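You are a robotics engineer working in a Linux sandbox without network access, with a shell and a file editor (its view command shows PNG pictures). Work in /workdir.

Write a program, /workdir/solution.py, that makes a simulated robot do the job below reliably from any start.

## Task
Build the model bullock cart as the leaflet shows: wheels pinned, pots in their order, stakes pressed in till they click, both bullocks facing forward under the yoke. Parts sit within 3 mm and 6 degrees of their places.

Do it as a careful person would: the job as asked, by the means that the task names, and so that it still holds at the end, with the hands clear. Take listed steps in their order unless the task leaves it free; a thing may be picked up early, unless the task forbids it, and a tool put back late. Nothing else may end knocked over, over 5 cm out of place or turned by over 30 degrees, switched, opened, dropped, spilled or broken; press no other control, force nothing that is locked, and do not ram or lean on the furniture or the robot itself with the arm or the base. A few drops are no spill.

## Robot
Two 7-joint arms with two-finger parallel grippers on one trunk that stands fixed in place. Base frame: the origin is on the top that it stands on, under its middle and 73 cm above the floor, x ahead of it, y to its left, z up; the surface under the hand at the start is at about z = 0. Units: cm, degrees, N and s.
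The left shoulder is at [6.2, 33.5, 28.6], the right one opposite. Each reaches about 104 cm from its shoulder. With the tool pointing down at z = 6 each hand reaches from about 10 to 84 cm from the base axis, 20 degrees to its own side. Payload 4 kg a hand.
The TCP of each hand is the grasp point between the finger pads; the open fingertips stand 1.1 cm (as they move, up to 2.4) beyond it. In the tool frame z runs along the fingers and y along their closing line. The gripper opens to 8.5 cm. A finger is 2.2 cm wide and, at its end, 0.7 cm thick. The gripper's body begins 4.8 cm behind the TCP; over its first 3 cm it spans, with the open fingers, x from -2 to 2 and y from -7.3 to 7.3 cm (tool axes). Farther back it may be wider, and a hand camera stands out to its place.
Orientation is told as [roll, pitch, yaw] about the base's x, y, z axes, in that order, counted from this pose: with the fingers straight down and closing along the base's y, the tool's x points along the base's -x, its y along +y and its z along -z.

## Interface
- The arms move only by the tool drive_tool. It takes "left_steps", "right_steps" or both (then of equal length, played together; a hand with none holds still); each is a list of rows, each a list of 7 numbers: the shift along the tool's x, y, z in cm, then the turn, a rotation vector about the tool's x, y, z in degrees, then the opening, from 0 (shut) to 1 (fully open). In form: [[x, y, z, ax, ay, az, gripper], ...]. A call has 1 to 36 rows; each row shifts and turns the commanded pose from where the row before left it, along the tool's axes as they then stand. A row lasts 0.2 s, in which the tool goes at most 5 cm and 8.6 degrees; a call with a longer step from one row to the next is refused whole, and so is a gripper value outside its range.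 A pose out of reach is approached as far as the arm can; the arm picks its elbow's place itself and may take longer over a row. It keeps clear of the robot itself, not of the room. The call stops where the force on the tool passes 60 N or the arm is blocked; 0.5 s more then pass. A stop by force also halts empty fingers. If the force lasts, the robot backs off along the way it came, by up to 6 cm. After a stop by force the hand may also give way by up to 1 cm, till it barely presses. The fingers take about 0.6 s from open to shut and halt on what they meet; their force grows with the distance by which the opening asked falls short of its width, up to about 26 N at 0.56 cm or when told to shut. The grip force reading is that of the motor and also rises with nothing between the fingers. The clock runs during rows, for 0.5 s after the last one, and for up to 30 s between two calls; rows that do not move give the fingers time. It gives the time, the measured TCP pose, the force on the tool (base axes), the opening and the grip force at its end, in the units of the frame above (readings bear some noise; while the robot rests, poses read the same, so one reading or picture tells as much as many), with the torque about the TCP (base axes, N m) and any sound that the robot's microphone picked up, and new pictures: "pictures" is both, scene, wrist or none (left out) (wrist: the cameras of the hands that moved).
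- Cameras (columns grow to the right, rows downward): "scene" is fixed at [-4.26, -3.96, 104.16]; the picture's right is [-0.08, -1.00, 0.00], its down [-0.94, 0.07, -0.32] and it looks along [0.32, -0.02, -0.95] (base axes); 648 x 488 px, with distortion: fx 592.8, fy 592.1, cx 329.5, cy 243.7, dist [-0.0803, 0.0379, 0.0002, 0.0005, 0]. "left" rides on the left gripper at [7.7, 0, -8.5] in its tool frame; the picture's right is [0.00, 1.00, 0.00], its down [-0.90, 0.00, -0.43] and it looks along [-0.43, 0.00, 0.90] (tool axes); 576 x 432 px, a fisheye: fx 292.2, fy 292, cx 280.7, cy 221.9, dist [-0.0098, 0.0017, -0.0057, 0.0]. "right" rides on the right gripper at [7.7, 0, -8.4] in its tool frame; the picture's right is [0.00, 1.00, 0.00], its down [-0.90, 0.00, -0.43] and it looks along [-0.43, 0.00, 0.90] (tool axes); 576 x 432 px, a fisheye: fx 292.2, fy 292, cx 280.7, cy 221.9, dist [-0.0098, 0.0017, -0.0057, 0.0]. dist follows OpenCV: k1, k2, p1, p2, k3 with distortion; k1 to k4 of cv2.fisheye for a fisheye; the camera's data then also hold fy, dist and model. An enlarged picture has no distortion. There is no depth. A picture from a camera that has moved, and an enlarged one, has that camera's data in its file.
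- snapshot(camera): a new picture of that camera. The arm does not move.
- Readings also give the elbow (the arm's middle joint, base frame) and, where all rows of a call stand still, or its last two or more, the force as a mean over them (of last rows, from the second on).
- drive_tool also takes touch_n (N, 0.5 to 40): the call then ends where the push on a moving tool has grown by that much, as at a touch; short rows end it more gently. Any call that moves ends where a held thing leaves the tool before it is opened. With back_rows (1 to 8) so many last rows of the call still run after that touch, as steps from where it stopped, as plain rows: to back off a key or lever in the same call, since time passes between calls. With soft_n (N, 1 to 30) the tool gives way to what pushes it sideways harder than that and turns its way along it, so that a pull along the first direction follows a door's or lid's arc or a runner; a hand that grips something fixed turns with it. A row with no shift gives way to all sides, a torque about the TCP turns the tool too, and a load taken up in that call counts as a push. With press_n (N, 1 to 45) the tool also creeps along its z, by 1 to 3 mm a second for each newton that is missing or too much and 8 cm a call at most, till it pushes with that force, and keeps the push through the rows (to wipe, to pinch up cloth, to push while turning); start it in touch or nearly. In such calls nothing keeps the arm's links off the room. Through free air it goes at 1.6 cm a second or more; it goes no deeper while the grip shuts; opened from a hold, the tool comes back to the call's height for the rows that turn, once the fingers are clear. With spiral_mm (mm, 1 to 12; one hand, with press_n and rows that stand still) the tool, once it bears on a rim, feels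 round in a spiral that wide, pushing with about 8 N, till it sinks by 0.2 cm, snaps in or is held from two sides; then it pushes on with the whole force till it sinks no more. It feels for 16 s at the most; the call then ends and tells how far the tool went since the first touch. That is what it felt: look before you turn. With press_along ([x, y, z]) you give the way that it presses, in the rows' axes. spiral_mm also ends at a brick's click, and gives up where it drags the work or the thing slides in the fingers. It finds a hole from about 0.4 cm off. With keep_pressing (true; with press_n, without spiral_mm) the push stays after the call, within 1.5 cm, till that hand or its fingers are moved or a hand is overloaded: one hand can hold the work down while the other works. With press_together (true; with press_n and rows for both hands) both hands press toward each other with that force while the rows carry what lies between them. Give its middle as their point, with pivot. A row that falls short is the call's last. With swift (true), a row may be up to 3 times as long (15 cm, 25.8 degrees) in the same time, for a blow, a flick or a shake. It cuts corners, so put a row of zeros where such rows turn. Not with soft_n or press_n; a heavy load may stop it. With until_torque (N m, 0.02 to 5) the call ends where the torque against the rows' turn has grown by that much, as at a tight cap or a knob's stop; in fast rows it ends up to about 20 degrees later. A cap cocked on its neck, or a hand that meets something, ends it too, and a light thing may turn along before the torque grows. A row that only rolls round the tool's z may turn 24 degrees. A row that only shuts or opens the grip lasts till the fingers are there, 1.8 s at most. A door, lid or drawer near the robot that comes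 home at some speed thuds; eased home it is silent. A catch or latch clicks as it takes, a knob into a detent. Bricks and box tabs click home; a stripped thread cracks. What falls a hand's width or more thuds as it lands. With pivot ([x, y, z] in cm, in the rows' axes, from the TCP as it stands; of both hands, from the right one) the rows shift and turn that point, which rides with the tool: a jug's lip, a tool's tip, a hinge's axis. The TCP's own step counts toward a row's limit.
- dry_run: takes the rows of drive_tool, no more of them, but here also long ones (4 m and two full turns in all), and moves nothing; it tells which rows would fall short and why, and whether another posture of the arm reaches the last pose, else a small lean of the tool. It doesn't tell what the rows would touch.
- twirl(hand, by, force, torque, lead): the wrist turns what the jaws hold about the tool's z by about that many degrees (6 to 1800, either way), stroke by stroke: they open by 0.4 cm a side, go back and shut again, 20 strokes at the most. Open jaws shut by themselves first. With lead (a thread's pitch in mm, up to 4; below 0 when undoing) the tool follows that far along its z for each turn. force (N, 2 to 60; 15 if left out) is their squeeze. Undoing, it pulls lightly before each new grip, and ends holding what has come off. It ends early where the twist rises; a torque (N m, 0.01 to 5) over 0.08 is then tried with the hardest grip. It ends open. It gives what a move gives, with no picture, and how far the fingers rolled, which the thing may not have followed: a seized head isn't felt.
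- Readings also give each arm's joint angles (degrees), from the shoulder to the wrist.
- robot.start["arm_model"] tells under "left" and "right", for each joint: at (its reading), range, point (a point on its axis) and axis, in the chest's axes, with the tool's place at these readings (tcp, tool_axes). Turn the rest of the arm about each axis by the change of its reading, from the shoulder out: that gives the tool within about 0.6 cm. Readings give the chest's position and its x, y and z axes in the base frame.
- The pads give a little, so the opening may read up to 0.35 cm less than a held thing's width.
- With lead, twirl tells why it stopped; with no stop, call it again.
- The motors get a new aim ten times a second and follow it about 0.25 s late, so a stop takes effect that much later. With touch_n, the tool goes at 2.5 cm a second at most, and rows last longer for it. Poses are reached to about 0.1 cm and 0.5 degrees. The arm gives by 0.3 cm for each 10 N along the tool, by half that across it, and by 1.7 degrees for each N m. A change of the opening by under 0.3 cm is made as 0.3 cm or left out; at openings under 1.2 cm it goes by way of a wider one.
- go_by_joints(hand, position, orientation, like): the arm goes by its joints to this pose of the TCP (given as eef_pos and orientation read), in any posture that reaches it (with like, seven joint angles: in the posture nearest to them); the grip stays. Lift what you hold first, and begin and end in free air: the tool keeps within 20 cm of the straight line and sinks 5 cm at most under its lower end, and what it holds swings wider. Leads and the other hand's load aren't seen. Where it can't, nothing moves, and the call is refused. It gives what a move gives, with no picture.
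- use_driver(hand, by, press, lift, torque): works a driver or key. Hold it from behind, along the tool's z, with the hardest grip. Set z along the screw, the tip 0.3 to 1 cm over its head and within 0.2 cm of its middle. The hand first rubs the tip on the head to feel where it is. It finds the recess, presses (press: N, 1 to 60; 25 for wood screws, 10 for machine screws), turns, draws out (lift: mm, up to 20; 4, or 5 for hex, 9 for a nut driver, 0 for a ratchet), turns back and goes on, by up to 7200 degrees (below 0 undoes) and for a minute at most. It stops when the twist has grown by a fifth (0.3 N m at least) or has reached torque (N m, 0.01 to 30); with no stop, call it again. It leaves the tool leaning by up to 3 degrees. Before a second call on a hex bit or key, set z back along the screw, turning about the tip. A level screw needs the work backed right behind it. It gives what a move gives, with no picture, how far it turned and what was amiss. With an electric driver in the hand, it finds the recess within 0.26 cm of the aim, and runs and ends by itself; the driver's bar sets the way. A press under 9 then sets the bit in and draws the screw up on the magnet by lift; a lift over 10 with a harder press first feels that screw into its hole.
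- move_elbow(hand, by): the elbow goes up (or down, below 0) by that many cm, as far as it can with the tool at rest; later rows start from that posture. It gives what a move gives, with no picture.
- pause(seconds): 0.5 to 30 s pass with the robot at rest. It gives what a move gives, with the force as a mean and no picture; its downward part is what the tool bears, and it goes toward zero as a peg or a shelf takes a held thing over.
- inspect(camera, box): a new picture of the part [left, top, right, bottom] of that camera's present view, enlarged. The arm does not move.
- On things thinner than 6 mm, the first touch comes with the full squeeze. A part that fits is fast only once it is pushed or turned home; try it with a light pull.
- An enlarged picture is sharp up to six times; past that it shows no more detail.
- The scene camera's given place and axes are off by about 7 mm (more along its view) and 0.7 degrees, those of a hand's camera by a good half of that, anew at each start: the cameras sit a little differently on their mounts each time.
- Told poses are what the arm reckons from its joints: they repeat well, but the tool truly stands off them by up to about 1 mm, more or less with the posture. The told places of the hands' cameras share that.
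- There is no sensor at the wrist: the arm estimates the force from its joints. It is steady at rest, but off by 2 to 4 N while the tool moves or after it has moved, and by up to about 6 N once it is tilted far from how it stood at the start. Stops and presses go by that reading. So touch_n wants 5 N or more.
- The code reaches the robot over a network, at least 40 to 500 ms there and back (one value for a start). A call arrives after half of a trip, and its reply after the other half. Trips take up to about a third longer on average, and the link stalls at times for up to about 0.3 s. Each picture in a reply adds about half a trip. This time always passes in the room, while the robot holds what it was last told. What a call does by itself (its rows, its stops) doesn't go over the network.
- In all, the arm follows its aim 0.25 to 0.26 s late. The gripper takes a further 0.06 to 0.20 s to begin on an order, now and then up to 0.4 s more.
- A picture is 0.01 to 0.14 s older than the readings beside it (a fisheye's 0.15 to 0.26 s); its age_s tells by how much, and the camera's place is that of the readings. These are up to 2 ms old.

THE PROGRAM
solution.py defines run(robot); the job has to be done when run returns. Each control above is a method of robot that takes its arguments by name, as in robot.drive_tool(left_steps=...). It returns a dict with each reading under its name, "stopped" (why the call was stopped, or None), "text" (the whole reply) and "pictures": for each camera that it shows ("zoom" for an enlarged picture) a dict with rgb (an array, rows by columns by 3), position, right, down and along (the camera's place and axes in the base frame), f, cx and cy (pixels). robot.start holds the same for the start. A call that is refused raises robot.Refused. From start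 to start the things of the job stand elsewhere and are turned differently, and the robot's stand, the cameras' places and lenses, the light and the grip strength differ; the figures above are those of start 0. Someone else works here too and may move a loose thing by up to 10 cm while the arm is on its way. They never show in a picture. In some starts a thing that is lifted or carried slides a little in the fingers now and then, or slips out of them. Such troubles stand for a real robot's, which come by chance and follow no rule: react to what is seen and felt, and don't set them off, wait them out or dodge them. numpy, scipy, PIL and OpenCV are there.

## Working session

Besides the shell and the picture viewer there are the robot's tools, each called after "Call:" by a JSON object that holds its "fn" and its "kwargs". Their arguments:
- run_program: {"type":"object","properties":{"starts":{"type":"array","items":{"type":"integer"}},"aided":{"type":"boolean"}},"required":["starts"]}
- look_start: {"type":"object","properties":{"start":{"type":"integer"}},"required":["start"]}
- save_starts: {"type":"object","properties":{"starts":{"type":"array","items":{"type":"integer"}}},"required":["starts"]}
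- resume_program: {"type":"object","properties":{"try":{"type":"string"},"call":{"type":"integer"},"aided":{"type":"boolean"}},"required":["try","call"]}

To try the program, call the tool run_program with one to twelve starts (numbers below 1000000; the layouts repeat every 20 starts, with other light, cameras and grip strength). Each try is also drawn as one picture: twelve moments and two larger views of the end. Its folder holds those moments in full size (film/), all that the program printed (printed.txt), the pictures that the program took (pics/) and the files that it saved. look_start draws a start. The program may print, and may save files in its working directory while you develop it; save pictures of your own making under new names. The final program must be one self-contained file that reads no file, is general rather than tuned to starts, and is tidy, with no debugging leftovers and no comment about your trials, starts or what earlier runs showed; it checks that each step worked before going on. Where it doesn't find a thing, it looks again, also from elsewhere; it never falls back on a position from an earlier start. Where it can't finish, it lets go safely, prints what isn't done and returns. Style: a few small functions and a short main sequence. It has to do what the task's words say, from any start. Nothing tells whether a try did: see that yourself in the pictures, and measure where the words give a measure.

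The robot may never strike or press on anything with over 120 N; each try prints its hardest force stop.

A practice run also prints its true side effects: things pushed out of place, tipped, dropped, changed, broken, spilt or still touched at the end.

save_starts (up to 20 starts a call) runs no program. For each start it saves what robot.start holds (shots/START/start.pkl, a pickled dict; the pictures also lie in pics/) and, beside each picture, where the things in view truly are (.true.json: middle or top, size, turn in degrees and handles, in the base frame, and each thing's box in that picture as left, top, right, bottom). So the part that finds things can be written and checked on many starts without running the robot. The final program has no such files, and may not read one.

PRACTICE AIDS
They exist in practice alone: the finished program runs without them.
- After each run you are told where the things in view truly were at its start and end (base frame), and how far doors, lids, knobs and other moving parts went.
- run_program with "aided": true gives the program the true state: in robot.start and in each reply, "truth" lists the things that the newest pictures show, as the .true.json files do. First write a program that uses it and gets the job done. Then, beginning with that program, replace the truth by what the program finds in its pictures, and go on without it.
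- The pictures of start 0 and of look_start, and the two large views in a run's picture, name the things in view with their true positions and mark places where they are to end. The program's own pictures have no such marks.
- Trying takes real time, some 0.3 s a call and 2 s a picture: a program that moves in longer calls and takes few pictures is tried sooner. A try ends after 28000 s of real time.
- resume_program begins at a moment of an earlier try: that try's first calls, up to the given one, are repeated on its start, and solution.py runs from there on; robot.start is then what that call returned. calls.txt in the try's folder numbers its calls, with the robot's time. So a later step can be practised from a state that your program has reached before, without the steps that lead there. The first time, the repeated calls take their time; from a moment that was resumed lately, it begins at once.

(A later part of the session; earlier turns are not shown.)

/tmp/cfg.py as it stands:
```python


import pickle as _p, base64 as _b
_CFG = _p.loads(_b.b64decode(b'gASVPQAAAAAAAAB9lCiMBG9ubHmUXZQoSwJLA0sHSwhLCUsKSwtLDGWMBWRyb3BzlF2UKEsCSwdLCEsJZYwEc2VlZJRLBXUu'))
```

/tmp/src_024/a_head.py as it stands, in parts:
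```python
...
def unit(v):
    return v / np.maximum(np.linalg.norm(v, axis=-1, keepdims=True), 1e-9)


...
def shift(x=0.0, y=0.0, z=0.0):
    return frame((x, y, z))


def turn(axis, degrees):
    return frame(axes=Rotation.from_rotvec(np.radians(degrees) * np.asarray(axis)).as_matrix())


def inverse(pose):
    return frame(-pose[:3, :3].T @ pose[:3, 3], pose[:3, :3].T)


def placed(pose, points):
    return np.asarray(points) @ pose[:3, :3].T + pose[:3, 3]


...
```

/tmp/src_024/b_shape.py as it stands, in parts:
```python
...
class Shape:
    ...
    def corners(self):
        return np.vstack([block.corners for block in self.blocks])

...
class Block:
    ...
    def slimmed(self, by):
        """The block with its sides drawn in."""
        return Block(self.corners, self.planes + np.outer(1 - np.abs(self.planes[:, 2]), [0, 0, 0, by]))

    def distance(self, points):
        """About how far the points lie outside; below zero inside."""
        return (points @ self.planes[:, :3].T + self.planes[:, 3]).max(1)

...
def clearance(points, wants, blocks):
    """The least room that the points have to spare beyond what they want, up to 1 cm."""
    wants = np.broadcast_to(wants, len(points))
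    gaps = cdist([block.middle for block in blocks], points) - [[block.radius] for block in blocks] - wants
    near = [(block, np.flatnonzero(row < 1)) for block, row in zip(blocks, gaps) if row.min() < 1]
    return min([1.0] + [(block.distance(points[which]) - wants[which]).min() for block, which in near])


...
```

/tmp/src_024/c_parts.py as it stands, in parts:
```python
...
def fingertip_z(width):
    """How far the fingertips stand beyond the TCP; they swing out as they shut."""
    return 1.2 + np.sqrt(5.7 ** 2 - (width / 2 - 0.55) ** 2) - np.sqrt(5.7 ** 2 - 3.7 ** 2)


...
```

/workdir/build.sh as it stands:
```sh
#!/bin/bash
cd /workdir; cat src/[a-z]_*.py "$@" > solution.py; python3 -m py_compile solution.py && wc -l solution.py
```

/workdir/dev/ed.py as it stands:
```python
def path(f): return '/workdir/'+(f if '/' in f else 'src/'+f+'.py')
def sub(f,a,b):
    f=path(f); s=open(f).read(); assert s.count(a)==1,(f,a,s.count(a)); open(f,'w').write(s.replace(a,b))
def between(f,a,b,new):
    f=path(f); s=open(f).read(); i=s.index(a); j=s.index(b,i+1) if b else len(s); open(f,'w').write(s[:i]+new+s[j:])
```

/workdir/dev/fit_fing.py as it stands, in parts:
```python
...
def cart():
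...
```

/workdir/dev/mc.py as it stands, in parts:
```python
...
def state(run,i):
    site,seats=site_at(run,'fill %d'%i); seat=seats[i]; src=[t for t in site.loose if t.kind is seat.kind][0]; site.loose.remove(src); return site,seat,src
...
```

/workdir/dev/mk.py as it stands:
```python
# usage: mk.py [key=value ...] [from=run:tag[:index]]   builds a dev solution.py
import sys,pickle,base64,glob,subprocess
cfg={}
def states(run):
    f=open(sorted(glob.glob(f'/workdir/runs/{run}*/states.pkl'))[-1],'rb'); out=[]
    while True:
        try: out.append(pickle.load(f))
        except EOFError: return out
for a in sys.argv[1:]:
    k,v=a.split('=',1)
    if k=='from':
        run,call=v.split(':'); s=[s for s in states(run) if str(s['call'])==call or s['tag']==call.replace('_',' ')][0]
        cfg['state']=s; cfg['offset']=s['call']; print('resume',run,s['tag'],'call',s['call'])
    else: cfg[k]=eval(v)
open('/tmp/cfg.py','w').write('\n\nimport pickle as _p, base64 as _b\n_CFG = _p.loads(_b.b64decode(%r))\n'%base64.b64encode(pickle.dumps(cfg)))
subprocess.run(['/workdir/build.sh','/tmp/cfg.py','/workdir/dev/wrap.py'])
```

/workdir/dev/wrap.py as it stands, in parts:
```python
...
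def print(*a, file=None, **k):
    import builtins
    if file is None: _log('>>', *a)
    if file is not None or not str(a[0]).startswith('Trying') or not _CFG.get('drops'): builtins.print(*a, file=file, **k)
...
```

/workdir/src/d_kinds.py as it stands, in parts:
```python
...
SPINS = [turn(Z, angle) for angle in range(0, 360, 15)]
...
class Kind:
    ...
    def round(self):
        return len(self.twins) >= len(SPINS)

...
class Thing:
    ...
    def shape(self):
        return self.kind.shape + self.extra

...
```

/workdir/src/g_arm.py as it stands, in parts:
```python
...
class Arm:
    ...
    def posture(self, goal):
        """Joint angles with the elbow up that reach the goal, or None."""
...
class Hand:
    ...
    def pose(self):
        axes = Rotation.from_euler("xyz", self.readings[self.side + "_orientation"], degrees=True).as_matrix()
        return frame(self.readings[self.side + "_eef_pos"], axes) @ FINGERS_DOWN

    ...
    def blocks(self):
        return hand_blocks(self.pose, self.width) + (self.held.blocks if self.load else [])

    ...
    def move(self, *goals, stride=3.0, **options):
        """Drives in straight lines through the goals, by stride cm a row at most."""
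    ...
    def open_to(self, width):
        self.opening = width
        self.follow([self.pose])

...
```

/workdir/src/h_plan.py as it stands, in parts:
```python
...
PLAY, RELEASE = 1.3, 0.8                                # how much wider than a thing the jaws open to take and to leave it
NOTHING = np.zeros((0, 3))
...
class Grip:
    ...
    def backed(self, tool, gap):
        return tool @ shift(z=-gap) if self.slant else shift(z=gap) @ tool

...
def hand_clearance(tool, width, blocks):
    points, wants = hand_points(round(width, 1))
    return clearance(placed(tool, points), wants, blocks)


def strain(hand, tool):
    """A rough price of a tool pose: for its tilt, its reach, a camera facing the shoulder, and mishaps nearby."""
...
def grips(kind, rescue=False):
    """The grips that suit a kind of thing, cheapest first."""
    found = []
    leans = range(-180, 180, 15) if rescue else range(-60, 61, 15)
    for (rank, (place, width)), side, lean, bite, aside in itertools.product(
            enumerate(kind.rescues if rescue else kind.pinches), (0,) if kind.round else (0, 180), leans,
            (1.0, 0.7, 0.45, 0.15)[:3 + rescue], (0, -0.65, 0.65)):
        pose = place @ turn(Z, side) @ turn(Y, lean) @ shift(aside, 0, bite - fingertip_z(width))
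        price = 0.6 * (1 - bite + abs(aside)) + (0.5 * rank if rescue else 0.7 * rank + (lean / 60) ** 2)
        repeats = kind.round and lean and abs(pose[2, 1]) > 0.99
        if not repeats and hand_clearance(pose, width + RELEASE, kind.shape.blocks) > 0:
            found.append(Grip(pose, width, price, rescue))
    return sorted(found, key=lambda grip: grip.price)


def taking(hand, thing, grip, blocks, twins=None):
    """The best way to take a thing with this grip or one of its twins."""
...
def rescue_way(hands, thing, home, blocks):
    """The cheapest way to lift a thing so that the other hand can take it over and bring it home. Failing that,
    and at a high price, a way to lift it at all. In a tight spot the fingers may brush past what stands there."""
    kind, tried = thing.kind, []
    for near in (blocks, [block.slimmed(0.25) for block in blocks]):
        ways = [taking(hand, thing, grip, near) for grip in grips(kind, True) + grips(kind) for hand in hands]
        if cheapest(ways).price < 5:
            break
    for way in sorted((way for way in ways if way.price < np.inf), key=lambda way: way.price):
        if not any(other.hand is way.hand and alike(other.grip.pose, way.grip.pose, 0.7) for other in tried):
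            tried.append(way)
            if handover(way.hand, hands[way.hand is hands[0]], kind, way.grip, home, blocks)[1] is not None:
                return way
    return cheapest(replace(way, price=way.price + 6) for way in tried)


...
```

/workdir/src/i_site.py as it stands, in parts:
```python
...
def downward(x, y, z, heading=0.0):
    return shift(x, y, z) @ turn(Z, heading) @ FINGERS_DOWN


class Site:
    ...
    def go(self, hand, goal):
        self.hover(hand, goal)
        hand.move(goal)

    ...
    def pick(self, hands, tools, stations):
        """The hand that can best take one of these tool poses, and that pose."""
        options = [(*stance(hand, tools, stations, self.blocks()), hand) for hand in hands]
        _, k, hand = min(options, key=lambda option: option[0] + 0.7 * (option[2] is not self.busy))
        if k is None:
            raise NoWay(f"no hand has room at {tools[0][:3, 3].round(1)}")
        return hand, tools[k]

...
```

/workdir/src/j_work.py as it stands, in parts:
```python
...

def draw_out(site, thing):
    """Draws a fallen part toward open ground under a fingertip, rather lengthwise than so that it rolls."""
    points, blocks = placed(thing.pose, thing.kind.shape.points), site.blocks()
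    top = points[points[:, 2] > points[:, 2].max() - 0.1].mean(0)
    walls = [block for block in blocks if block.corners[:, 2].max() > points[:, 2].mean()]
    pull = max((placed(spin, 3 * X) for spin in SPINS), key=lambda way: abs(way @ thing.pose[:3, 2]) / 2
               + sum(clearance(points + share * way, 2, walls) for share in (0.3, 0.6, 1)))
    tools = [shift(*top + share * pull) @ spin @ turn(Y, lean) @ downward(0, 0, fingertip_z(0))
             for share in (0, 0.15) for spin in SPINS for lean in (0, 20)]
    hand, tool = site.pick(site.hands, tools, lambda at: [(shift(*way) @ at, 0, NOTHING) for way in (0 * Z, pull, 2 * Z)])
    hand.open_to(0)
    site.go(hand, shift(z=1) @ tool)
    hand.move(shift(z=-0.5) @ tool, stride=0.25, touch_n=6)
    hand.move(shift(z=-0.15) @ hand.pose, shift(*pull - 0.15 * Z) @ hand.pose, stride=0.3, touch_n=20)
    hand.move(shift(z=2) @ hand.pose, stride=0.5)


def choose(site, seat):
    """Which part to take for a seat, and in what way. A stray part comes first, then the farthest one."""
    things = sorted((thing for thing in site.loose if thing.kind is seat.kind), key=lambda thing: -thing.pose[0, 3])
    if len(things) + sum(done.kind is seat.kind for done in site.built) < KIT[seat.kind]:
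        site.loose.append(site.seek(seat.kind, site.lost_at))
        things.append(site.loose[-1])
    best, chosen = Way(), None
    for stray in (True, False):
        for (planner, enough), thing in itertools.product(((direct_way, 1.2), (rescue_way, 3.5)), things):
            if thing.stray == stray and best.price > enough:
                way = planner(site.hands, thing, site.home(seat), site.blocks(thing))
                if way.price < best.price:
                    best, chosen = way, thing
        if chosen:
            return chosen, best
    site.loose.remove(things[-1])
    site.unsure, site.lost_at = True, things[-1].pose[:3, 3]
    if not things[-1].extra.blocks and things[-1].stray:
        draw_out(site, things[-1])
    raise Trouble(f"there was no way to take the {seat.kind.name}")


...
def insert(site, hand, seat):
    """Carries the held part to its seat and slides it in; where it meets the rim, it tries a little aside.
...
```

```bash
cd /workdir; cat > /tmp/t.py <<'EOF'
__name__='x'; exec(open('/workdir/dev/mc.py').read())
for a in sys.argv[1:]:
    f,n=a.split(':'); run,i,pose=pickle.load(open('/tmp/mc%s.pkl'%f,'rb'))[int(n)]
    site,seat,src=state(run,i); kind=seat.kind; mid=placed(pose,kind.shape.points).mean(0)
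    near=[b.slimmed(0.25) for b in site.blocks() if b.distance(mid[None])[0]<22]
    c=[(hand_clearance(t,g.width+PLAY,near),t,g) for g in grips(kind,True) for tw in kind.twins for t in [pose@tw@g.pose] if t[2,2]<-0.4]
    c.sort(key=lambda x:-x[0]); print(a,len(c),mid)
    for cl,t,g in c[:4]:
        print('  %.2f w%.1f'%(cl,g.width),'z',t[:3,2],'x',t[:3,0],'rel %.2f'%hand_clearance(t,g.width+RELEASE,near),['%.2f'%hand_clearance(g.backed(t,d),g.width+PLAY,near) for d in(2,5)],['%.1f %s'%(strain(h,t),h.arm.posture(t) is not None) for h in site.hands])
EOF
python3 /tmp/t.py 1:15 1:7 1:11 2:1 2:15 1:23
```

```text
1:15 1242 [45.79  8.48  0.6 ]
  -0.33 w0.4 z [-0.49 -0.12 -0.87] x [-0.84 -0.21  0.5 ] rel -0.34 ['0.61', '0.82'] ['1.3 True', '2.0 True']
  -0.34 w0.4 z [-0.49 -0.12 -0.87] x [-0.84 -0.21  0.5 ] rel -0.30 ['0.14', '0.19'] ['1.3 True', '2.1 True']
  -0.38 w0.4 z [-0.31  0.18 -0.93] x [-0.92 -0.3   0.25] rel -0.39 ['-0.13', '0.43'] ['0.7 True', '1.3 True']
  -0.47 w0.4 z [-0.43 -0.34 -0.84] x [-0.87 -0.08  0.48] rel -0.43 ['0.65', '0.91'] ['1.7 True', '2.3 False']
1:7 1242 [42.04 16.26  1.19]
  -0.00 w0.4 z [-0.  0. -1.] x [ 0.64 -0.77 -0.  ] rel -0.04 ['0.67', '1.00'] ['0.0 True', '1.8 True']
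  -0.00 w0.4 z [ 0. -0. -1.] x [-0.64  0.77 -0.  ] rel -0.04 ['0.67', '1.00'] ['0.7 True', '1.8 True']
  -0.00 w0.4 z [-0.  0. -1.] x [ 0.64 -0.77 -0.  ] rel -0.08 ['0.65', '1.00'] ['0.0 True', '1.8 True']
  -0.00 w0.4 z [ 0. -0. -1.] x [-0.64  0.77 -0.  ] rel -0.08 ['0.65', '1.00'] ['0.7 True', '1.8 True']
1:11 1242 [41.45 11.5   0.6 ]
  -0.02 w0.4 z [-0. -0. -1.] x [ 0.89  0.46 -0.  ] rel -0.06 ['0.49', '1.00'] ['0.0 True', '0.2 True']
  -0.02 w0.4 z [ 0.  0. -1.] x [-0.89 -0.46 -0.  ] rel -0.06 ['0.49', '1.00'] ['0.3 True', '0.9 True']
  -0.02 w0.4 z [ 0.  0. -1.] x [-0.89 -0.46 -0.  ] rel -0.05 ['0.79', '1.00'] ['0.3 True', '0.9 True']
  -0.02 w0.4 z [-0. -0. -1.] x [ 0.89  0.46 -0.  ] rel -0.05 ['0.79', '1.00'] ['0.0 True', '0.2 True']
2:1 1242 [40.81  7.48  0.6 ]
  -0.02 w0.4 z [-0.16 -0.2  -0.97] x [ 0.77 -0.63 -0.  ] rel 0.03 ['0.78', '1.00'] ['0.2 True', '0.4 True']
  -0.02 w0.4 z [-0.16 -0.2  -0.97] x [-0.77  0.63 -0.  ] rel 0.03 ['0.78', '1.00'] ['1.1 True', '0.4 True']
  -0.05 w0.4 z [-0.16 -0.2  -0.97] x [ 0.77 -0.63 -0.  ] rel -0.07 ['0.52', '1.00'] ['0.2 True', '0.4 True']
  -0.05 w0.4 z [-0.16 -0.2  -0.97] x [-0.77  0.63 -0.  ] rel -0.07 ['0.52', '1.00'] ['1.1 True', '0.4 True']
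2:15 4788 [28.25  7.58  0.59]
  0.00 w1.2 z [ 0.46 -0.2  -0.87] x [-0.8   0.34 -0.5 ] rel -0.02 ['0.53', '1.00'] ['9.7 False', '1.0 True']
  0.00 w1.2 z [ 0.46 -0.2  -0.87] x [ 0.8  -0.34  0.5 ] rel -0.02 ['0.53', '1.00'] ['9.3 False', '1.1 True']
  -0.07 w1.2 z [ 0.46 -0.2  -0.87] x [-0.8   0.34 -0.5 ] rel -0.02 ['0.53', '1.00'] ['10.7 False', '1.0 True']
  -0.07 w1.2 z [ 0.46 -0.2  -0.87] x [ 0.8  -0.34  0.5 ] rel -0.02 ['0.53', '1.00'] ['10.4 False', '1.1 True']
1:23 4788 [40.31 23.67  1.19]
  -0.18 w1.2 z [ 0.58 -0.44 -0.68] x [ 0.72 -0.11  0.68] rel -0.11 ['0.60', '1.00'] ['17.6 False', '5.2 False']
  -0.18 w1.2 z [ 0.58 -0.44 -0.68] x [-0.72  0.11 -0.68] rel -0.11 ['0.60', '1.00'] ['18.3 False', '5.2 False']
  -0.25 w1.2 z [-0.1  -0.24 -0.97] x [ 0.92 -0.39 -0.  ] rel -0.12 ['0.57', '1.00'] ['0.2 True', '3.7 False']
  -0.25 w1.2 z [-0.1  -0.24 -0.97] x [-0.92  0.39 -0.  ] rel -0.12 ['0.57', '1.00'] ['1.0 True', '3.7 False']
```

```bash
cd /workdir; cat > /tmp/e.py <<'EOF'
import sys; sys.path.insert(0,'/workdir/dev')
from ed import *
sub('h_plan','enumerate(kind.rescues if rescue else kind.pinches)','enumerate(kind.rescues * rescue + kind.pinches)')
sub('h_plan','for grip in grips(kind, True) + grips(kind) for hand in hands]','for grip in grips(kind, True) + grips(kind) for hand in hands]')
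between('j_work','def draw_out(','def choose(','''def push_out(site, thing):
    """Pushes a fallen part toward open ground with the shut fingers, if there is room for them behind it."""
    points = placed(thing.pose, thing.kind.shape.points[::3])
    middle = points.mean(0)
    walls = [block.slimmed(0.3) for block in site.blocks() if block.corners[:, 2].max() > middle[2]]
    pushes = [placed(spin, length * X) for spin in SPINS for length in (1.5, 3, 5, 8)]
    free = [push for push in pushes if clearance(np.vstack(points + np.linspace(0, push, 9)[1:, None]), 0, walls) > 0]
    for push in sorted(free, key=lambda push: 0.04 * np.linalg.norm(push) - clearance(points + push, 2, walls))[:24]:
        way = unit(push)
        behind = middle + way * (((points - middle) @ way).min() - 1.4)
        tools = [shift(*behind + aside * np.cross(way, Z)) @ spin @ turn(Y, lean) @ downward(0, 0, fingertip_z(0) - 0.1)
                 for aside in (0, -0.6, 0.6) for spin in SPINS[::2] for lean in (0, 30)]
        try:
            hand, tool = site.pick(site.hands, tools, lambda at: [(shift(*step) @ at, 0, NOTHING)
                                                                  for step in (0 * Z, 3 * Z, push / 2, push + way / 2)])
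        except NoWay:
            continue
        hand.open_to(0)
        site.go(hand, shift(z=2) @ tool)
        hand.move(tool, shift(*push + way / 2) @ tool, stride=0.4, touch_n=8)
        hand.move(shift(z=2) @ hand.pose, stride=0.5)
        return


''')
sub('j_work','draw_out(site, things[-1])','push_out(site, things[-1])')
EOF
python3 /tmp/e.py; cat > dev/mc3.py <<'EOF'
# are the samples liftable with the present source, at once or after pushes?
__name__='x'; exec(open('/workdir/dev/mc.py').read())
class Stop(Exception): pass
def lift(site,thing):
    mid=placed(thing.pose,thing.kind.shape.points).mean(0); near=[b.slimmed(0.25) for b in site.blocks() if b.distance(mid[None])[0]<30]
    return next((w for g in grips(thing.kind,True) for h in site.hands for w in [taking(h,thing,g,near)] if w.price<np.inf),None)
for n,(run,i,pose) in enumerate(pickle.load(open('/tmp/mc%s.pkl'%sys.argv[1],'rb'))):
    site,seat,src=state(run,i); kind=seat.kind; mid=placed(pose,kind.shape.points).mean(0); thing=Thing(kind,pose); txt=''
    site.go=lambda *a:None
    for k in range(2):
        w=lift(site,thing)
        if w or k==1: break
        got=[]
        for h in site.hands: h.open_to=lambda w:None; h.move=lambda *g,**k:got.append(g)
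        t=time.time(); push_out(site,thing)
        if not got: txt+=' nopush'; break
        d=got[0][1][:3,3]-got[0][0][:3,3]; d-=unit(d)/2; thing=Thing(kind,shift(*d)@thing.pose); txt+=' push %s'%(inverse(site.cart.pose)[:3,:3]@d)[:2].round(0)
    print(sys.argv[1],n,kind.name[:3],placed(inverse(site.cart.pose),mid).round(1),txt,w and '%.1f'%w.price,flush=True)
EOF
(OMP_NUM_THREADS=1 python3 dev/mc3.py 1 > /tmp/mc1.txt 2>&1 &  OMP_NUM_THREADS=1 python3 dev/mc3.py 2 > /tmp/mc2.txt 2>&1; wait); cat /tmp/mc[12].txt | tr -s ' ' | sort -k4,4 | paste - -
```

```text
Still running in the background as job /tmp/bash_jobs.1000/93853403c994 (pid 30701).
```

```bash
cat /tmp/bash_jobs.1000/93853403c994/stdout; cat /tmp/bash_jobs.1000/93853403c994/stderr
```

```text
2 11 lin [ 2.8 -8.6 0.6] nopush None	1 9 sta [-1. 9.5 0.6] 3.2
2 18 sta [-1.9 1.1 9.1] nopush None	1 16 sta [-13. 2.2 1.2] push [-0. 1.] None
1 4 lin [-13.5 -2.8 1.2] 1.3	1 12 lin [-13.7 5.1 1.2] push [ 0. -1.] None
2 6 sta [-16.5 -4.8 1.2] push [1. 1.] 1.2	1 7 lin [-16.9 10.5 1.2] 2.2
2 14 lin [-18.1 0.1 1.2] push [-4. 7.] 0.8	2 8 sta [-18.5 -0.1 1.1] push [-0. 5.] 2.3
1 23 sta [-18.7 4.7 1.2] push [-2. 4.] 0.7	1 2 sta [-2.2 -2. 9.1] nopush None
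1 14 sta [-2.7 -2.2 9.1] nopush None	1 18 lin [-2.8 -4.8 2.1] nopush None
1 19 lin [-20.6 -0.2 1.2] push [-3. 4.] 0.8	1 21 lin [-20.6 -0.4 1.2] 6.6
2 3 sta [-24.6 -6.2 1.2] 3.2	2 7 lin [-3.2 -8.5 0.6] 2.2
1 0 sta [-3.3 2.7 2.1] nopush None	1 15 lin [-3.3 9.2 0.6] 2.2
2 0 sta [-3.6 0.1 2.1] 8.1	2 10 lin [-3.6 6.7 2.1] 3.2
1 5 sta [-3.7 1.7 2.1] nopush None	1 1 sta [-4. 0.2 2.1] nopush None
2 13 sta [-4. -1.5 2.1] nopush None	1 13 sta [-4.1 -1.4 2.1] nopush None
2 1 lin [-4.2 8.9 0.6] nopush None	2 20 lin [-4.4 5.3 2.1] nopush None
1 3 sta [-4.7 3.8 2.1] nopush None	1 10 lin [-4.9 5.1 2.1] push [-2. -2.] 2.0
1 6 sta [-5.3 -4. 2.1] 4.5	2 17 sta [-5.7 -3.7 2.1] 4.6
1 20 sta [-6.1 -3.1 2.1] push [-1. 1.] 5.6	2 12 sta [-6.9 0.2 2.1] 2.6
2 16 sta [-7. -2.7 2.1] 3.5	2 2 sta [-7.8 -0. 2.1] 2.1
1 11 lin [-8.3 9.4 0.6] 1.7	2 19 lin [-9.3 4.4 0.6] push [ 0. -1.] None
1 22 lin [-9.4 3.3 0.6] 2.9	2 5 lin [-9.4 -1.5 0.6] push [-0. -8.] 2.9
2 4 sta [-9.6 -3.8 0.6] push [-0. 5.] None	1 17 sta [-9.8 -2.3 0.6] push [-0. 1.] None
1 8 sta [-9.8 0. 0.6] push [-0. -1.] None	2 15 sta [-9.8 -4.1 0.6] push [-1. -8.] 1.8
2 9 sta [4. 4.2 2.1] 4.1	
```

```bash
cd /workdir; cat > /tmp/e.py <<'EOF'
import sys; sys.path.insert(0,'/workdir/dev')
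from ed import *
between('j_work','def push_out(','def choose(','''def push_out(site, thing):
    """Pushes a fallen part toward open ground with the shut fingers, if there is room for them behind it."""
    points = placed(thing.pose, thing.kind.shape.points[::3])
    middle = points.mean(0)
    walls = [block for block in site.blocks() if block.corners[:, 2].max() > middle[2]]
    tracks = [np.outer(np.arange(length + 1), placed(spin, X)) for spin in SPINS for length in (2, 4, 7, 11)]
    free = [track for track in tracks if clearance(np.vstack(points + track[1:, None]), 0, walls) > -0.15]
    for track in sorted(free, key=lambda track: 0.02 * len(track) - clearance(points + track[-1], 2, walls))[:24]:
        way = track[1]
        behind = middle + way * (((points - middle) @ way).min() - 1.4)
        tools = [shift(*behind + aside * np.cross(way, Z)) @ spin @ turn(Y, lean) @ downward(0, 0, fingertip_z(0) - 0.1)
                 for aside in (0, -0.6, 0.6) for spin in SPINS[::2] for lean in (0, 30)]
        try:
            hand, tool = site.pick(site.hands, tools, lambda at: [(shift(*step) @ at, 0, NOTHING) for step in (3 * Z, *track)])
        except NoWay:
            continue
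        hand.open_to(0)
        site.go(hand, shift(z=2) @ tool)
        hand.move(tool, shift(*track[-1]) @ tool, stride=0.4, touch_n=8)
        hand.move(shift(z=2) @ hand.pose, stride=0.5)
        return


''')
EOF
python3 /tmp/e.py; python3 - <<'EOF'
import pickle
a,b=(pickle.load(open('/tmp/mc%d.pkl'%k,'rb')) for k in(1,2))
pickle.dump([a[i] for i in(16,12,23,19,10,20,17,8)],open('/tmp/mc3.pkl','wb')); pickle.dump([b[i] for i in(6,14,8,19,5,4,15)],open('/tmp/mc4.pkl','wb'))
EOF
(OMP_NUM_THREADS=1 python3 dev/mc3.py 3 > /tmp/mc1.txt 2>&1 &  OMP_NUM_THREADS=1 python3 dev/mc3.py 4 > /tmp/mc2.txt 2>&1; wait); cat /tmp/mc[12].txt | tr -s ' ' | sort -k4,4 | paste - -
```

```text
3 0 sta [-13. 2.2 1.2] push [-0. 1.] None	3 1 lin [-13.7 5.1 1.2] push [ 0. -1.] None
4 0 sta [-16.5 -4.8 1.2] nopush None	4 1 lin [-18.1 0.1 1.2] push [ 1. -1.] 0.8
4 2 sta [-18.5 -0.1 1.1] push [ 0. -10.] 4.5	3 2 sta [-18.7 4.7 1.2] push [-1. 3.] 1.3
3 3 lin [-20.6 -0.2 1.2] push [-3. 6.] 0.8	3 4 lin [-4.9 5.1 2.1] nopush None
3 5 sta [-6.1 -3.1 2.1] push [-1. 1.] 5.6	4 3 lin [-9.3 4.4 0.6] push [ 0. -1.] None
4 4 lin [-9.4 -1.5 0.6] push [ -0. -10.] 1.8	4 5 sta [-9.6 -3.8 0.6] push [ 0. -3.] 2.6
3 6 sta [-9.8 -2.3 0.6] push [-0. 1.] None	3 7 sta [-9.8 0. 0.6] push [-0. -1.] None
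4 6 sta [-9.8 -4.1 0.6] push [ -1. -10.] 1.6	
```

```bash
cd /workdir; python3 dev/mk.py drops="[3,9,11,12]" seed=11 skip=True
```

```text
1875 solution.py
```

Call:
{"fn": "run_program", "kwargs": {"starts": [2,5,7,10,16,18], "aided": true}}

```text
start 2: the program ran to its end; ended at 1887 s after 1034 calls; force stops 0; side effects: none; picture: runs/030_start2/film.png
truly, at the start (base frame, cm): cart body middle [35.8, -4.5, 4.8], turned 93.0 degrees; cart wheel middle [22.6, 21.0, 5.1], turned 0.0 degrees; brass linchpin middle [27.4, 26.5, 2.2], turned 0.0 degrees; side rail middle [26.0, -41.8, 1.1], turned 0.0 degrees; toy bullock middle [24.5, -33.0, 5.1], turned 0.0 degrees; cart wheel middle [36.6, 21.1, 5.1], turned 0.0 degrees; brass linchpin middle [31.8, 26.5, 2.2], turned 0.0 degrees; side rail middle [26.0, -37.6, 1.1], turned 0.0 degrees; toy bullock middle [24.5, -27.8, 5.1], turned 0.0 degrees; orange pot middle [41.5, -28.6, 3.1], turned 0.0 degrees; purple pot middle [41.5, -41.0, 3.1], turned 0.0 degrees; teal pot middle [41.5, -34.8, 3.1], turned 0.0 degrees; red yoke middle [36.6, -32.3, 1.1], turned 0.0 degrees; yellow stake middle [18.6, 33.2, 3.5], turned 0.0 degrees; yellow stake middle [23.0, 33.2, 3.5], turned 0.0 degrees; yellow stake middle [27.4, 33.2, 3.5], turned 0.0 degrees
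truly, at the end (base frame, cm): cart body middle [35.8, -4.5, 4.8], turned 93.0 degrees; cart wheel middle [30.5, -13.2, 6.3], turned -87.0 degrees; brass linchpin middle [28.5, -13.3, 6.8], turned -95.0 degrees; side rail middle [39.5, -12.8, 12.3], turned -88.0 degrees; toy bullock middle [31.7, 2.8, 6.1], turned 93.0 degrees; cart wheel middle [41.9, -12.7, 6.3], turned -87.0 degrees; brass linchpin middle [43.8, -12.6, 6.8], turned 17.0 degrees; side rail middle [33.0, -13.1, 12.3], turned -87.0 degrees; toy bullock middle [39.3, 3.2, 6.1], turned 93.0 degrees; orange pot middle [36.4, -17.5, 10.2], turned 18.0 degrees; purple pot middle [36.2, -13.0, 10.2], turned 47.0 degrees; teal pot middle [36.0, -8.4, 10.2], turned 48.0 degrees; red yoke middle [35.4, 5.4, 8.7], turned -88.0 degrees; yellow stake middle [32.7, -7.1, 10.4], turned -149.0 degrees; yellow stake middle [33.3, -19.1, 10.4], turned 167.0 degrees; yellow stake middle [39.1, -6.8, 10.4], turned -149.0 degrees

start 5: the program ran to its end; ended at 2154 s after 1087 calls; force stops 0; side effects: none; picture: runs/030_start5/film.png
truly, at the start (base frame, cm): cart body middle [32.0, 0.3, 4.8], turned -102.0 degrees; cart wheel middle [24.8, 24.8, 5.1], turned 0.0 degrees; brass linchpin middle [29.6, 30.3, 2.2], turned 0.0 degrees; side rail middle [25.9, -37.3, 1.1], turned 1.0 degrees; toy bullock middle [24.3, -28.5, 5.1], turned 1.0 degrees; cart wheel middle [38.8, 24.8, 5.1], turned 0.0 degrees; brass linchpin middle [34.0, 30.3, 2.2], turned 0.0 degrees; side rail middle [25.8, -33.1, 1.1], turned 1.0 degrees; toy bullock middle [24.2, -23.3, 5.1], turned 1.0 degrees; orange pot middle [41.2, -23.9, 3.1], turned 1.0 degrees; purple pot middle [41.3, -36.3, 3.1], turned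 1.0 degrees; teal pot middle [41.3, -30.1, 3.1], turned 1.0 degrees; red yoke middle [36.3, -27.6, 1.1], turned 1.0 degrees; yellow stake middle [20.8, 37.0, 3.5], turned 0.0 degrees; yellow stake middle [25.2, 37.0, 3.5], turned 0.0 degrees; yellow stake middle [29.6, 37.0, 3.5], turned 0.0 degrees
truly, at the end (base frame, cm): cart body middle [32.0, 0.3, 4.8], turned -102.0 degrees; cart wheel middle [39.4, 7.4, 6.3], turned -102.0 degrees; brass linchpin middle [41.2, 7.1, 6.8], turned -97.0 degrees; side rail middle [30.6, 9.3, 12.3], turned 78.0 degrees; toy bullock middle [34.3, -7.9, 6.1], turned -102.0 degrees; cart wheel middle [28.2, 9.8, 6.3], turned -102.0 degrees; brass linchpin middle [26.3, 10.2, 6.8], turned 167.0 degrees; side rail middle [36.8, 8.0, 12.3], turned 78.0 degrees; toy bullock middle [26.7, -6.3, 6.1], turned -102.0 degrees; orange pot middle [34.7, 13.2, 10.2], turned 49.0 degrees; purple pot middle [33.7, 8.7, 10.2], turned 64.0 degrees; teal pot middle [32.8, 4.1, 10.2], turned 49.0 degrees; red yoke middle [30.0, -9.3, 8.7], turned -102.0 degrees; yellow stake middle [35.7, 2.1, 10.4], turned 126.0 degrees; yellow stake middle [36.9, 7.9, 10.4], turned -121.0 degrees; yellow stake middle [38.1, 13.8, 10.4], turned -43.0 degrees

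start 7: the program ran to its end; ended at 2358 s after 1222 calls; force stops 0; side effects: none; picture: runs/030_start7/film.png
truly, at the start (base frame, cm): cart body middle [38.0, -13.1, 4.8], turned -90.0 degrees; cart wheel middle [27.6, 10.5, 5.1], turned -1.0 degrees; brass linchpin middle [32.5, 15.9, 2.2], turned -1.0 degrees; side rail middle [31.4, -54.5, 1.1], turned 7.0 degrees; toy bullock middle [29.0, -45.9, 5.1], turned 7.0 degrees; cart wheel middle [41.6, 10.2, 5.1], turned -1.0 degrees; brass linchpin middle [36.9, 15.8, 2.2], turned -1.0 degrees; side rail middle [30.9, -50.3, 1.1], turned 7.0 degrees; toy bullock middle [28.4, -40.7, 5.1], turned 7.0 degrees; orange pot middle [45.3, -39.6, 3.1], turned 7.0 degrees; purple pot middle [46.7, -51.9, 3.1], turned 7.0 degrees; teal pot middle [46.0, -45.7, 3.1], turned 7.0 degrees; red yoke middle [40.9, -43.8, 1.1], turned 7.0 degrees; yellow stake middle [23.8, 22.7, 3.5], turned -1.0 degrees; yellow stake middle [28.2, 22.7, 3.5], turned -1.0 degrees; yellow stake middle [32.6, 22.6, 3.5], turned -1.0 degrees
truly, at the end (base frame, cm): cart body middle [38.0, -13.1, 4.8], turned -90.0 degrees; cart wheel middle [43.7, -4.5, 6.3], turned -90.0 degrees; brass linchpin middle [52.1, -5.9, 0.6], turned -21.0 degrees; side rail middle [34.7, -4.6, 12.3], turned 90.0 degrees; toy bullock middle [34.3, -20.6, 6.1], turned -90.0 degrees; cart wheel middle [32.3, -4.6, 6.3], turned -90.0 degrees; brass linchpin middle [30.4, -4.6, 6.8], turned 59.0 degrees; side rail middle [41.2, -4.5, 12.3], turned 91.0 degrees; toy bullock middle [41.8, -20.5, 6.1], turned -90.0 degrees; orange pot middle [38.0, 0.0, 10.2], turned 67.0 degrees; purple pot middle [38.0, -4.6, 10.2], turned 82.0 degrees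; teal pot middle [38.1, -9.2, 10.2], turned 67.0 degrees; red yoke middle [38.1, -22.9, 8.7], turned 90.0 degrees; yellow stake middle [41.2, -10.5, 10.4], turned -25.0 degrees; yellow stake middle [41.2, -4.5, 10.4], turned -150.0 degrees; yellow stake middle [41.2, 1.5, 10.4], turned 15.0 degrees

start 10: the program ran to its end; ended at 6315 s after 3070 calls; force stops 0; side effects: none; picture: runs/030_start10/film.png
truly, at the start (base frame, cm): cart body middle [37.5, -10.9, 4.8], turned -92.0 degrees; cart wheel middle [28.2, 15.3, 5.1], turned 0.0 degrees; brass linchpin middle [33.0, 20.8, 2.2], turned 0.0 degrees; side rail middle [30.5, -47.5, 1.1], turned 0.0 degrees; toy bullock middle [29.1, -38.7, 5.1], turned 0.0 degrees; cart wheel middle [42.2, 15.3, 5.1], turned 0.0 degrees; brass linchpin middle [37.4, 20.8, 2.2], turned 0.0 degrees; side rail middle [30.5, -43.3, 1.1], turned 0.0 degrees; toy bullock middle [29.1, -33.5, 5.1], turned 0.0 degrees; orange pot middle [46.1, -34.4, 3.1], turned 0.0 degrees; purple pot middle [46.0, -46.8, 3.1], turned 0.0 degrees; teal pot middle [46.0, -40.6, 3.1], turned 0.0 degrees; red yoke middle [41.1, -38.0, 1.1], turned 0.0 degrees; yellow stake middle [24.2, 27.5, 3.5], turned 0.0 degrees; yellow stake middle [28.6, 27.5, 3.5], turned 0.0 degrees; yellow stake middle [33.0, 27.5, 3.5], turned 0.0 degrees
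truly, at the end (base frame, cm): cart body middle [37.5, -10.9, 4.8], turned -92.0 degrees; cart wheel middle [43.5, -2.6, 6.3], turned -92.0 degrees; brass linchpin middle [14.7, -25.6, 0.6], turned 6.0 degrees; side rail middle [34.6, -2.4, 12.3], turned 88.0 degrees; toy bullock middle [41.1, -18.5, 6.1], turned -93.0 degrees; cart wheel middle [32.1, -2.2, 6.3], turned -92.0 degrees; brass linchpin middle [30.2, -2.2, 6.8], turned 74.0 degrees; side rail middle [40.9, -2.4, 10.9], turned 88.0 degrees; toy bullock middle [33.5, -18.2, 6.1], turned -92.0 degrees; orange pot middle [38.1, 2.1, 10.2], turned 43.0 degrees; purple pot middle [37.8, -2.5, 10.2], turned 57.0 degrees; teal pot middle [37.6, -6.9, 10.2], turned 57.0 degrees; red yoke middle [37.2, -20.8, 8.7], turned 88.0 degrees; yellow stake middle [24.2, 27.5, 3.5], turned 0.0 degrees; yellow stake middle [44.0, 15.1, 3.4], turned 7.0 degrees; yellow stake middle [41.2, 3.5, 10.4], turned 13.0 degrees

start 16: the program ran to its end; ended at 2433 s after 1467 calls; force stops 0; side effects: none; picture: runs/030_start16/film.png
truly, at the start (base frame, cm): cart body middle [38.3, -14.5, 4.8], turned -85.0 degrees; cart wheel middle [29.8, 9.8, 5.1], turned 0.0 degrees; brass linchpin middle [34.6, 15.3, 2.2], turned 0.0 degrees; side rail middle [31.2, -51.2, 1.1], turned -2.0 degrees; toy bullock middle [30.1, -42.3, 5.1], turned -2.0 degrees; cart wheel middle [43.8, 9.8, 5.1], turned 0.0 degrees; brass linchpin middle [39.0, 15.3, 2.2], turned 0.0 degrees; side rail middle [31.3, -47.0, 1.1], turned -2.0 degrees; toy bullock middle [30.3, -37.1, 5.1], turned -2.0 degrees; orange pot middle [47.2, -38.6, 3.1], turned -2.0 degrees; purple pot middle [46.7, -51.0, 3.1], turned -2.0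 degrees; teal pot middle [46.9, -44.8, 3.1], turned -2.0 degrees; red yoke middle [42.2, -42.1, 1.1], turned -2.0 degrees; yellow stake middle [25.8, 22.0, 3.5], turned 0.0 degrees; yellow stake middle [30.2, 22.0, 3.5], turned 0.0 degrees; yellow stake middle [34.6, 22.0, 3.5], turned 0.0 degrees
truly, at the end (base frame, cm): cart body middle [38.3, -14.6, 4.8], turned -85.0 degrees; cart wheel middle [43.2, -5.6, 6.3], turned -85.0 degrees; brass linchpin middle [30.0, -6.8, 6.8], turned -160.0 degrees; side rail middle [34.4, -6.4, 12.3], turned 95.0 degrees; toy bullock middle [42.8, -21.8, 6.1], turned -86.0 degrees; cart wheel middle [31.8, -6.6, 6.3], turned -85.0 degrees; brass linchpin middle [45.1, -5.4, 6.8], turned -139.0 degrees; side rail middle [40.8, -5.8, 12.3], turned 95.0 degrees; toy bullock middle [35.1, -22.4, 6.1], turned -85.0 degrees; orange pot middle [37.2, -1.5, 10.2], turned 48.0 degrees; purple pot middle [37.5, -6.0, 10.2], turned 63.0 degrees; teal pot middle [37.9, -10.7, 10.2], turned 47.0 degrees; red yoke middle [39.1, -24.3, 8.7], turned 95.0 degrees; yellow stake middle [41.3, -11.8, 10.4], turned 157.0 degrees; yellow stake middle [40.7, -5.8, 10.4], turned 33.0 degrees; yellow stake middle [40.2, 0.2, 10.4], turned 35.0 degrees

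start 18: the program ran to its end; ended at 8317 s after 4243 calls; force stops 0; side effects: none; picture: runs/030_start18/film.png
truly, at the start (base frame, cm): cart body middle [24.9, -15.9, 4.8], turned -87.0 degrees; cart wheel middle [19.7, 9.2, 5.1], turned 1.0 degrees; brass linchpin middle [24.4, 14.7, 2.2], turned 1.0 degrees; side rail middle [21.8, -52.2, 1.1], turned 0.0 degrees; toy bullock middle [20.4, -43.4, 5.1], turned 0.0 degrees; cart wheel middle [33.7, 9.3, 5.1], turned 1.0 degrees; brass linchpin middle [28.8, 14.8, 2.2], turned 1.0 degrees; side rail middle [21.8, -48.0, 1.1], turned 0.0 degrees; toy bullock middle [20.4, -38.2, 5.1], turned 0.0 degrees; orange pot middle [37.3, -39.0, 3.1], turned 0.0 degrees; purple pot middle [37.3, -51.4, 3.1], turned 0.0 degrees; teal pot middle [37.3, -45.2, 3.1], turned 0.0 degrees; red yoke middle [32.4, -42.7, 1.1], turned 0.0 degrees; yellow stake middle [15.5, 21.4, 3.5], turned 1.0 degrees; yellow stake middle [19.9, 21.4, 3.5], turned 1.0 degrees; yellow stake middle [24.3, 21.4, 3.5], turned 1.0 degrees
truly, at the end (base frame, cm): cart body middle [24.9, -15.9, 4.8], turned -87.0 degrees; cart wheel middle [30.2, -7.1, 6.3], turned -87.0 degrees; brass linchpin middle [32.1, -7.0, 6.8], turned -122.0 degrees; side rail middle [21.8, -7.4, 10.9], turned 98.0 degrees; toy bullock middle [20.3, -43.4, 5.1], turned 0.0 degrees; cart wheel middle [18.8, -7.7, 6.3], turned -87.0 degrees; brass linchpin middle [16.8, -7.8, 6.8], turned -132.0 degrees; side rail middle [21.8, -48.0, 1.1], turned 0.0 degrees; toy bullock middle [20.3, -38.2, 5.1], turned 0.0 degrees; orange pot middle [24.3, -2.8, 10.2], turned 78.0 degrees; purple pot middle [24.5, -7.5, 10.2], turned 82.0 degrees;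 teal pot middle [24.8, -12.0, 10.2], turned 59.0 degrees; red yoke middle [32.4, -42.7, 1.1], turned 0.0 degrees; yellow stake middle [15.6, 21.7, 3.5], turned 1.0 degrees; yellow stake middle [20.0, 21.7, 3.5], turned -1.0 degrees; yellow stake middle [24.4, 21.8, 3.5], turned 1.0 degrees
Not finished: a stake is nowhere to be seen. Not built in: stake, stake, stake, stake, stake, stake, rail, rail, bullock, bullock, yoke.
```

```bash
cd /workdir; for s in 2 5 16 7 10 18; do echo "--- $s"; grep "trouble\|test drop\|SKIP" runs/030_start$s/log.txt | grep -v "slipped from the left hand's grip call [0-9]* \['insert', 'approach', '_hover', 'open_to'\]" | sed "s/\['.*//; s/!! //; s/trouble //; s/test drop \([0-9]*\).*/DROP \1/; s/ call / @/" | cut -c1-70 | awk '{printf "%s| ", $0} END{print ""}' | cut -c1-1500; done
```

```text
--- 2
DROP 3| 3 the jaws did not shut on the linchpin @217 | DROP 9| 9 the stake slipped from the left hand's grip @519 | DROP 11| DROP 12| 
--- 5
DROP 3| 3 the linchpin cannot be handed over @251 | DROP 9| 9 the stake cannot be handed over @565 | DROP 11| DROP 12| 
--- 16
DROP 3| 3 there was no way to take the linchpin @243 | 3 the jaws did not shut on the linchpin @305 | 3 the jaws did not shut on the linchpin @354 | DROP 9| DROP 11| DROP 12| 12 the fingers met something beside the stake @996 | 12 the stake cannot be handed over @1048 | 12 the stake does not go in @1176 | 
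--- 7
DROP 3| 3 there was no way to take the linchpin @219 | 3 there was no way to take the linchpin @260 | 3 there was no way to take the linchpin @300 | 3 there was no way to take the linchpin @341 | 3 there was no way to take the linchpin @382 | 3 there was no way to take the linchpin @423 | 3 there was no way to take the linchpin @463 | SKIPPED 3 there was no way to take the linchpin| DROP 9| DROP 11| 11 the jaws did not shut on the stake @859 | DROP 12| 
--- 10
DROP 3| 3 the linchpin cannot be handed over @222 | 3 the left hand did not get to [ 13.7 -23.7   8. ] @272 | 3 the jaws did not shut on the linchpin @310 | 3 the jaws did not shut on the linchpin @361 | 3 the jaws did not shut on the linchpin @414 | 3 the jaws did not shut on the linchpin @464 | 3 the jaws did not shut on the linchpin @515 | SKIPPED 3 the jaws did not shut on the linchpin| DROP 9| DROP 11| 11 a stake is nowhere to be seen @1154 | 11 a stake is nowhere to be seen @1436 | 11 a stake is nowhere to be seen @1767 | 11 a stake is nowhere to be seen @2035 | 11 a stake is nowhere to be seen @2321 | 11 a stake is nowhere to be seen @2596 | 11 a stake is nowhere to be seen @2879 | SKIPPED 11 a stake is nowhere to be seen| 
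--- 18
0 the wheel slipped from the left hand's grip @74 | DROP 3| 3 the fingers met something beside the linchpin @308 | 3 the fingers met something beside the linchpin @356 | 3 the jaws did not shut on the linchpin @406 | 5 the purple pot is not where it was @531 | 7 the stake is not where it was @629 | 8 the stake is not seen in its place @727 | 8 a stake is nowhere to be seen @980 | 8 a stake is nowhere to be seen @1209 | 8 a stake is nowhere to be seen @1439 | 8 a stake is nowhere to be seen @1663 | 8 a stake is nowhere to be seen @1889 | 8 a stake is nowhere to be seen @2141 | 8 a stake is nowhere to be seen @2368 | SKIPPED 8 a stake is nowhere to be seen| 13 the rail is not seen in its place @2421 | 7 a stake is nowhere to be seen @2664 | 7 a stake is nowhere to be seen @2890 | 7 a stake is nowhere to be seen @3116 | 7 a stake is nowhere to be seen @3343 | 7 a stake is nowhere to be seen @3568 | 7 a stake is nowhere to be seen @3790 | 7 a stake is nowhere to be seen @4016 | 7 a stake is nowhere to be seen @4239 | 
```

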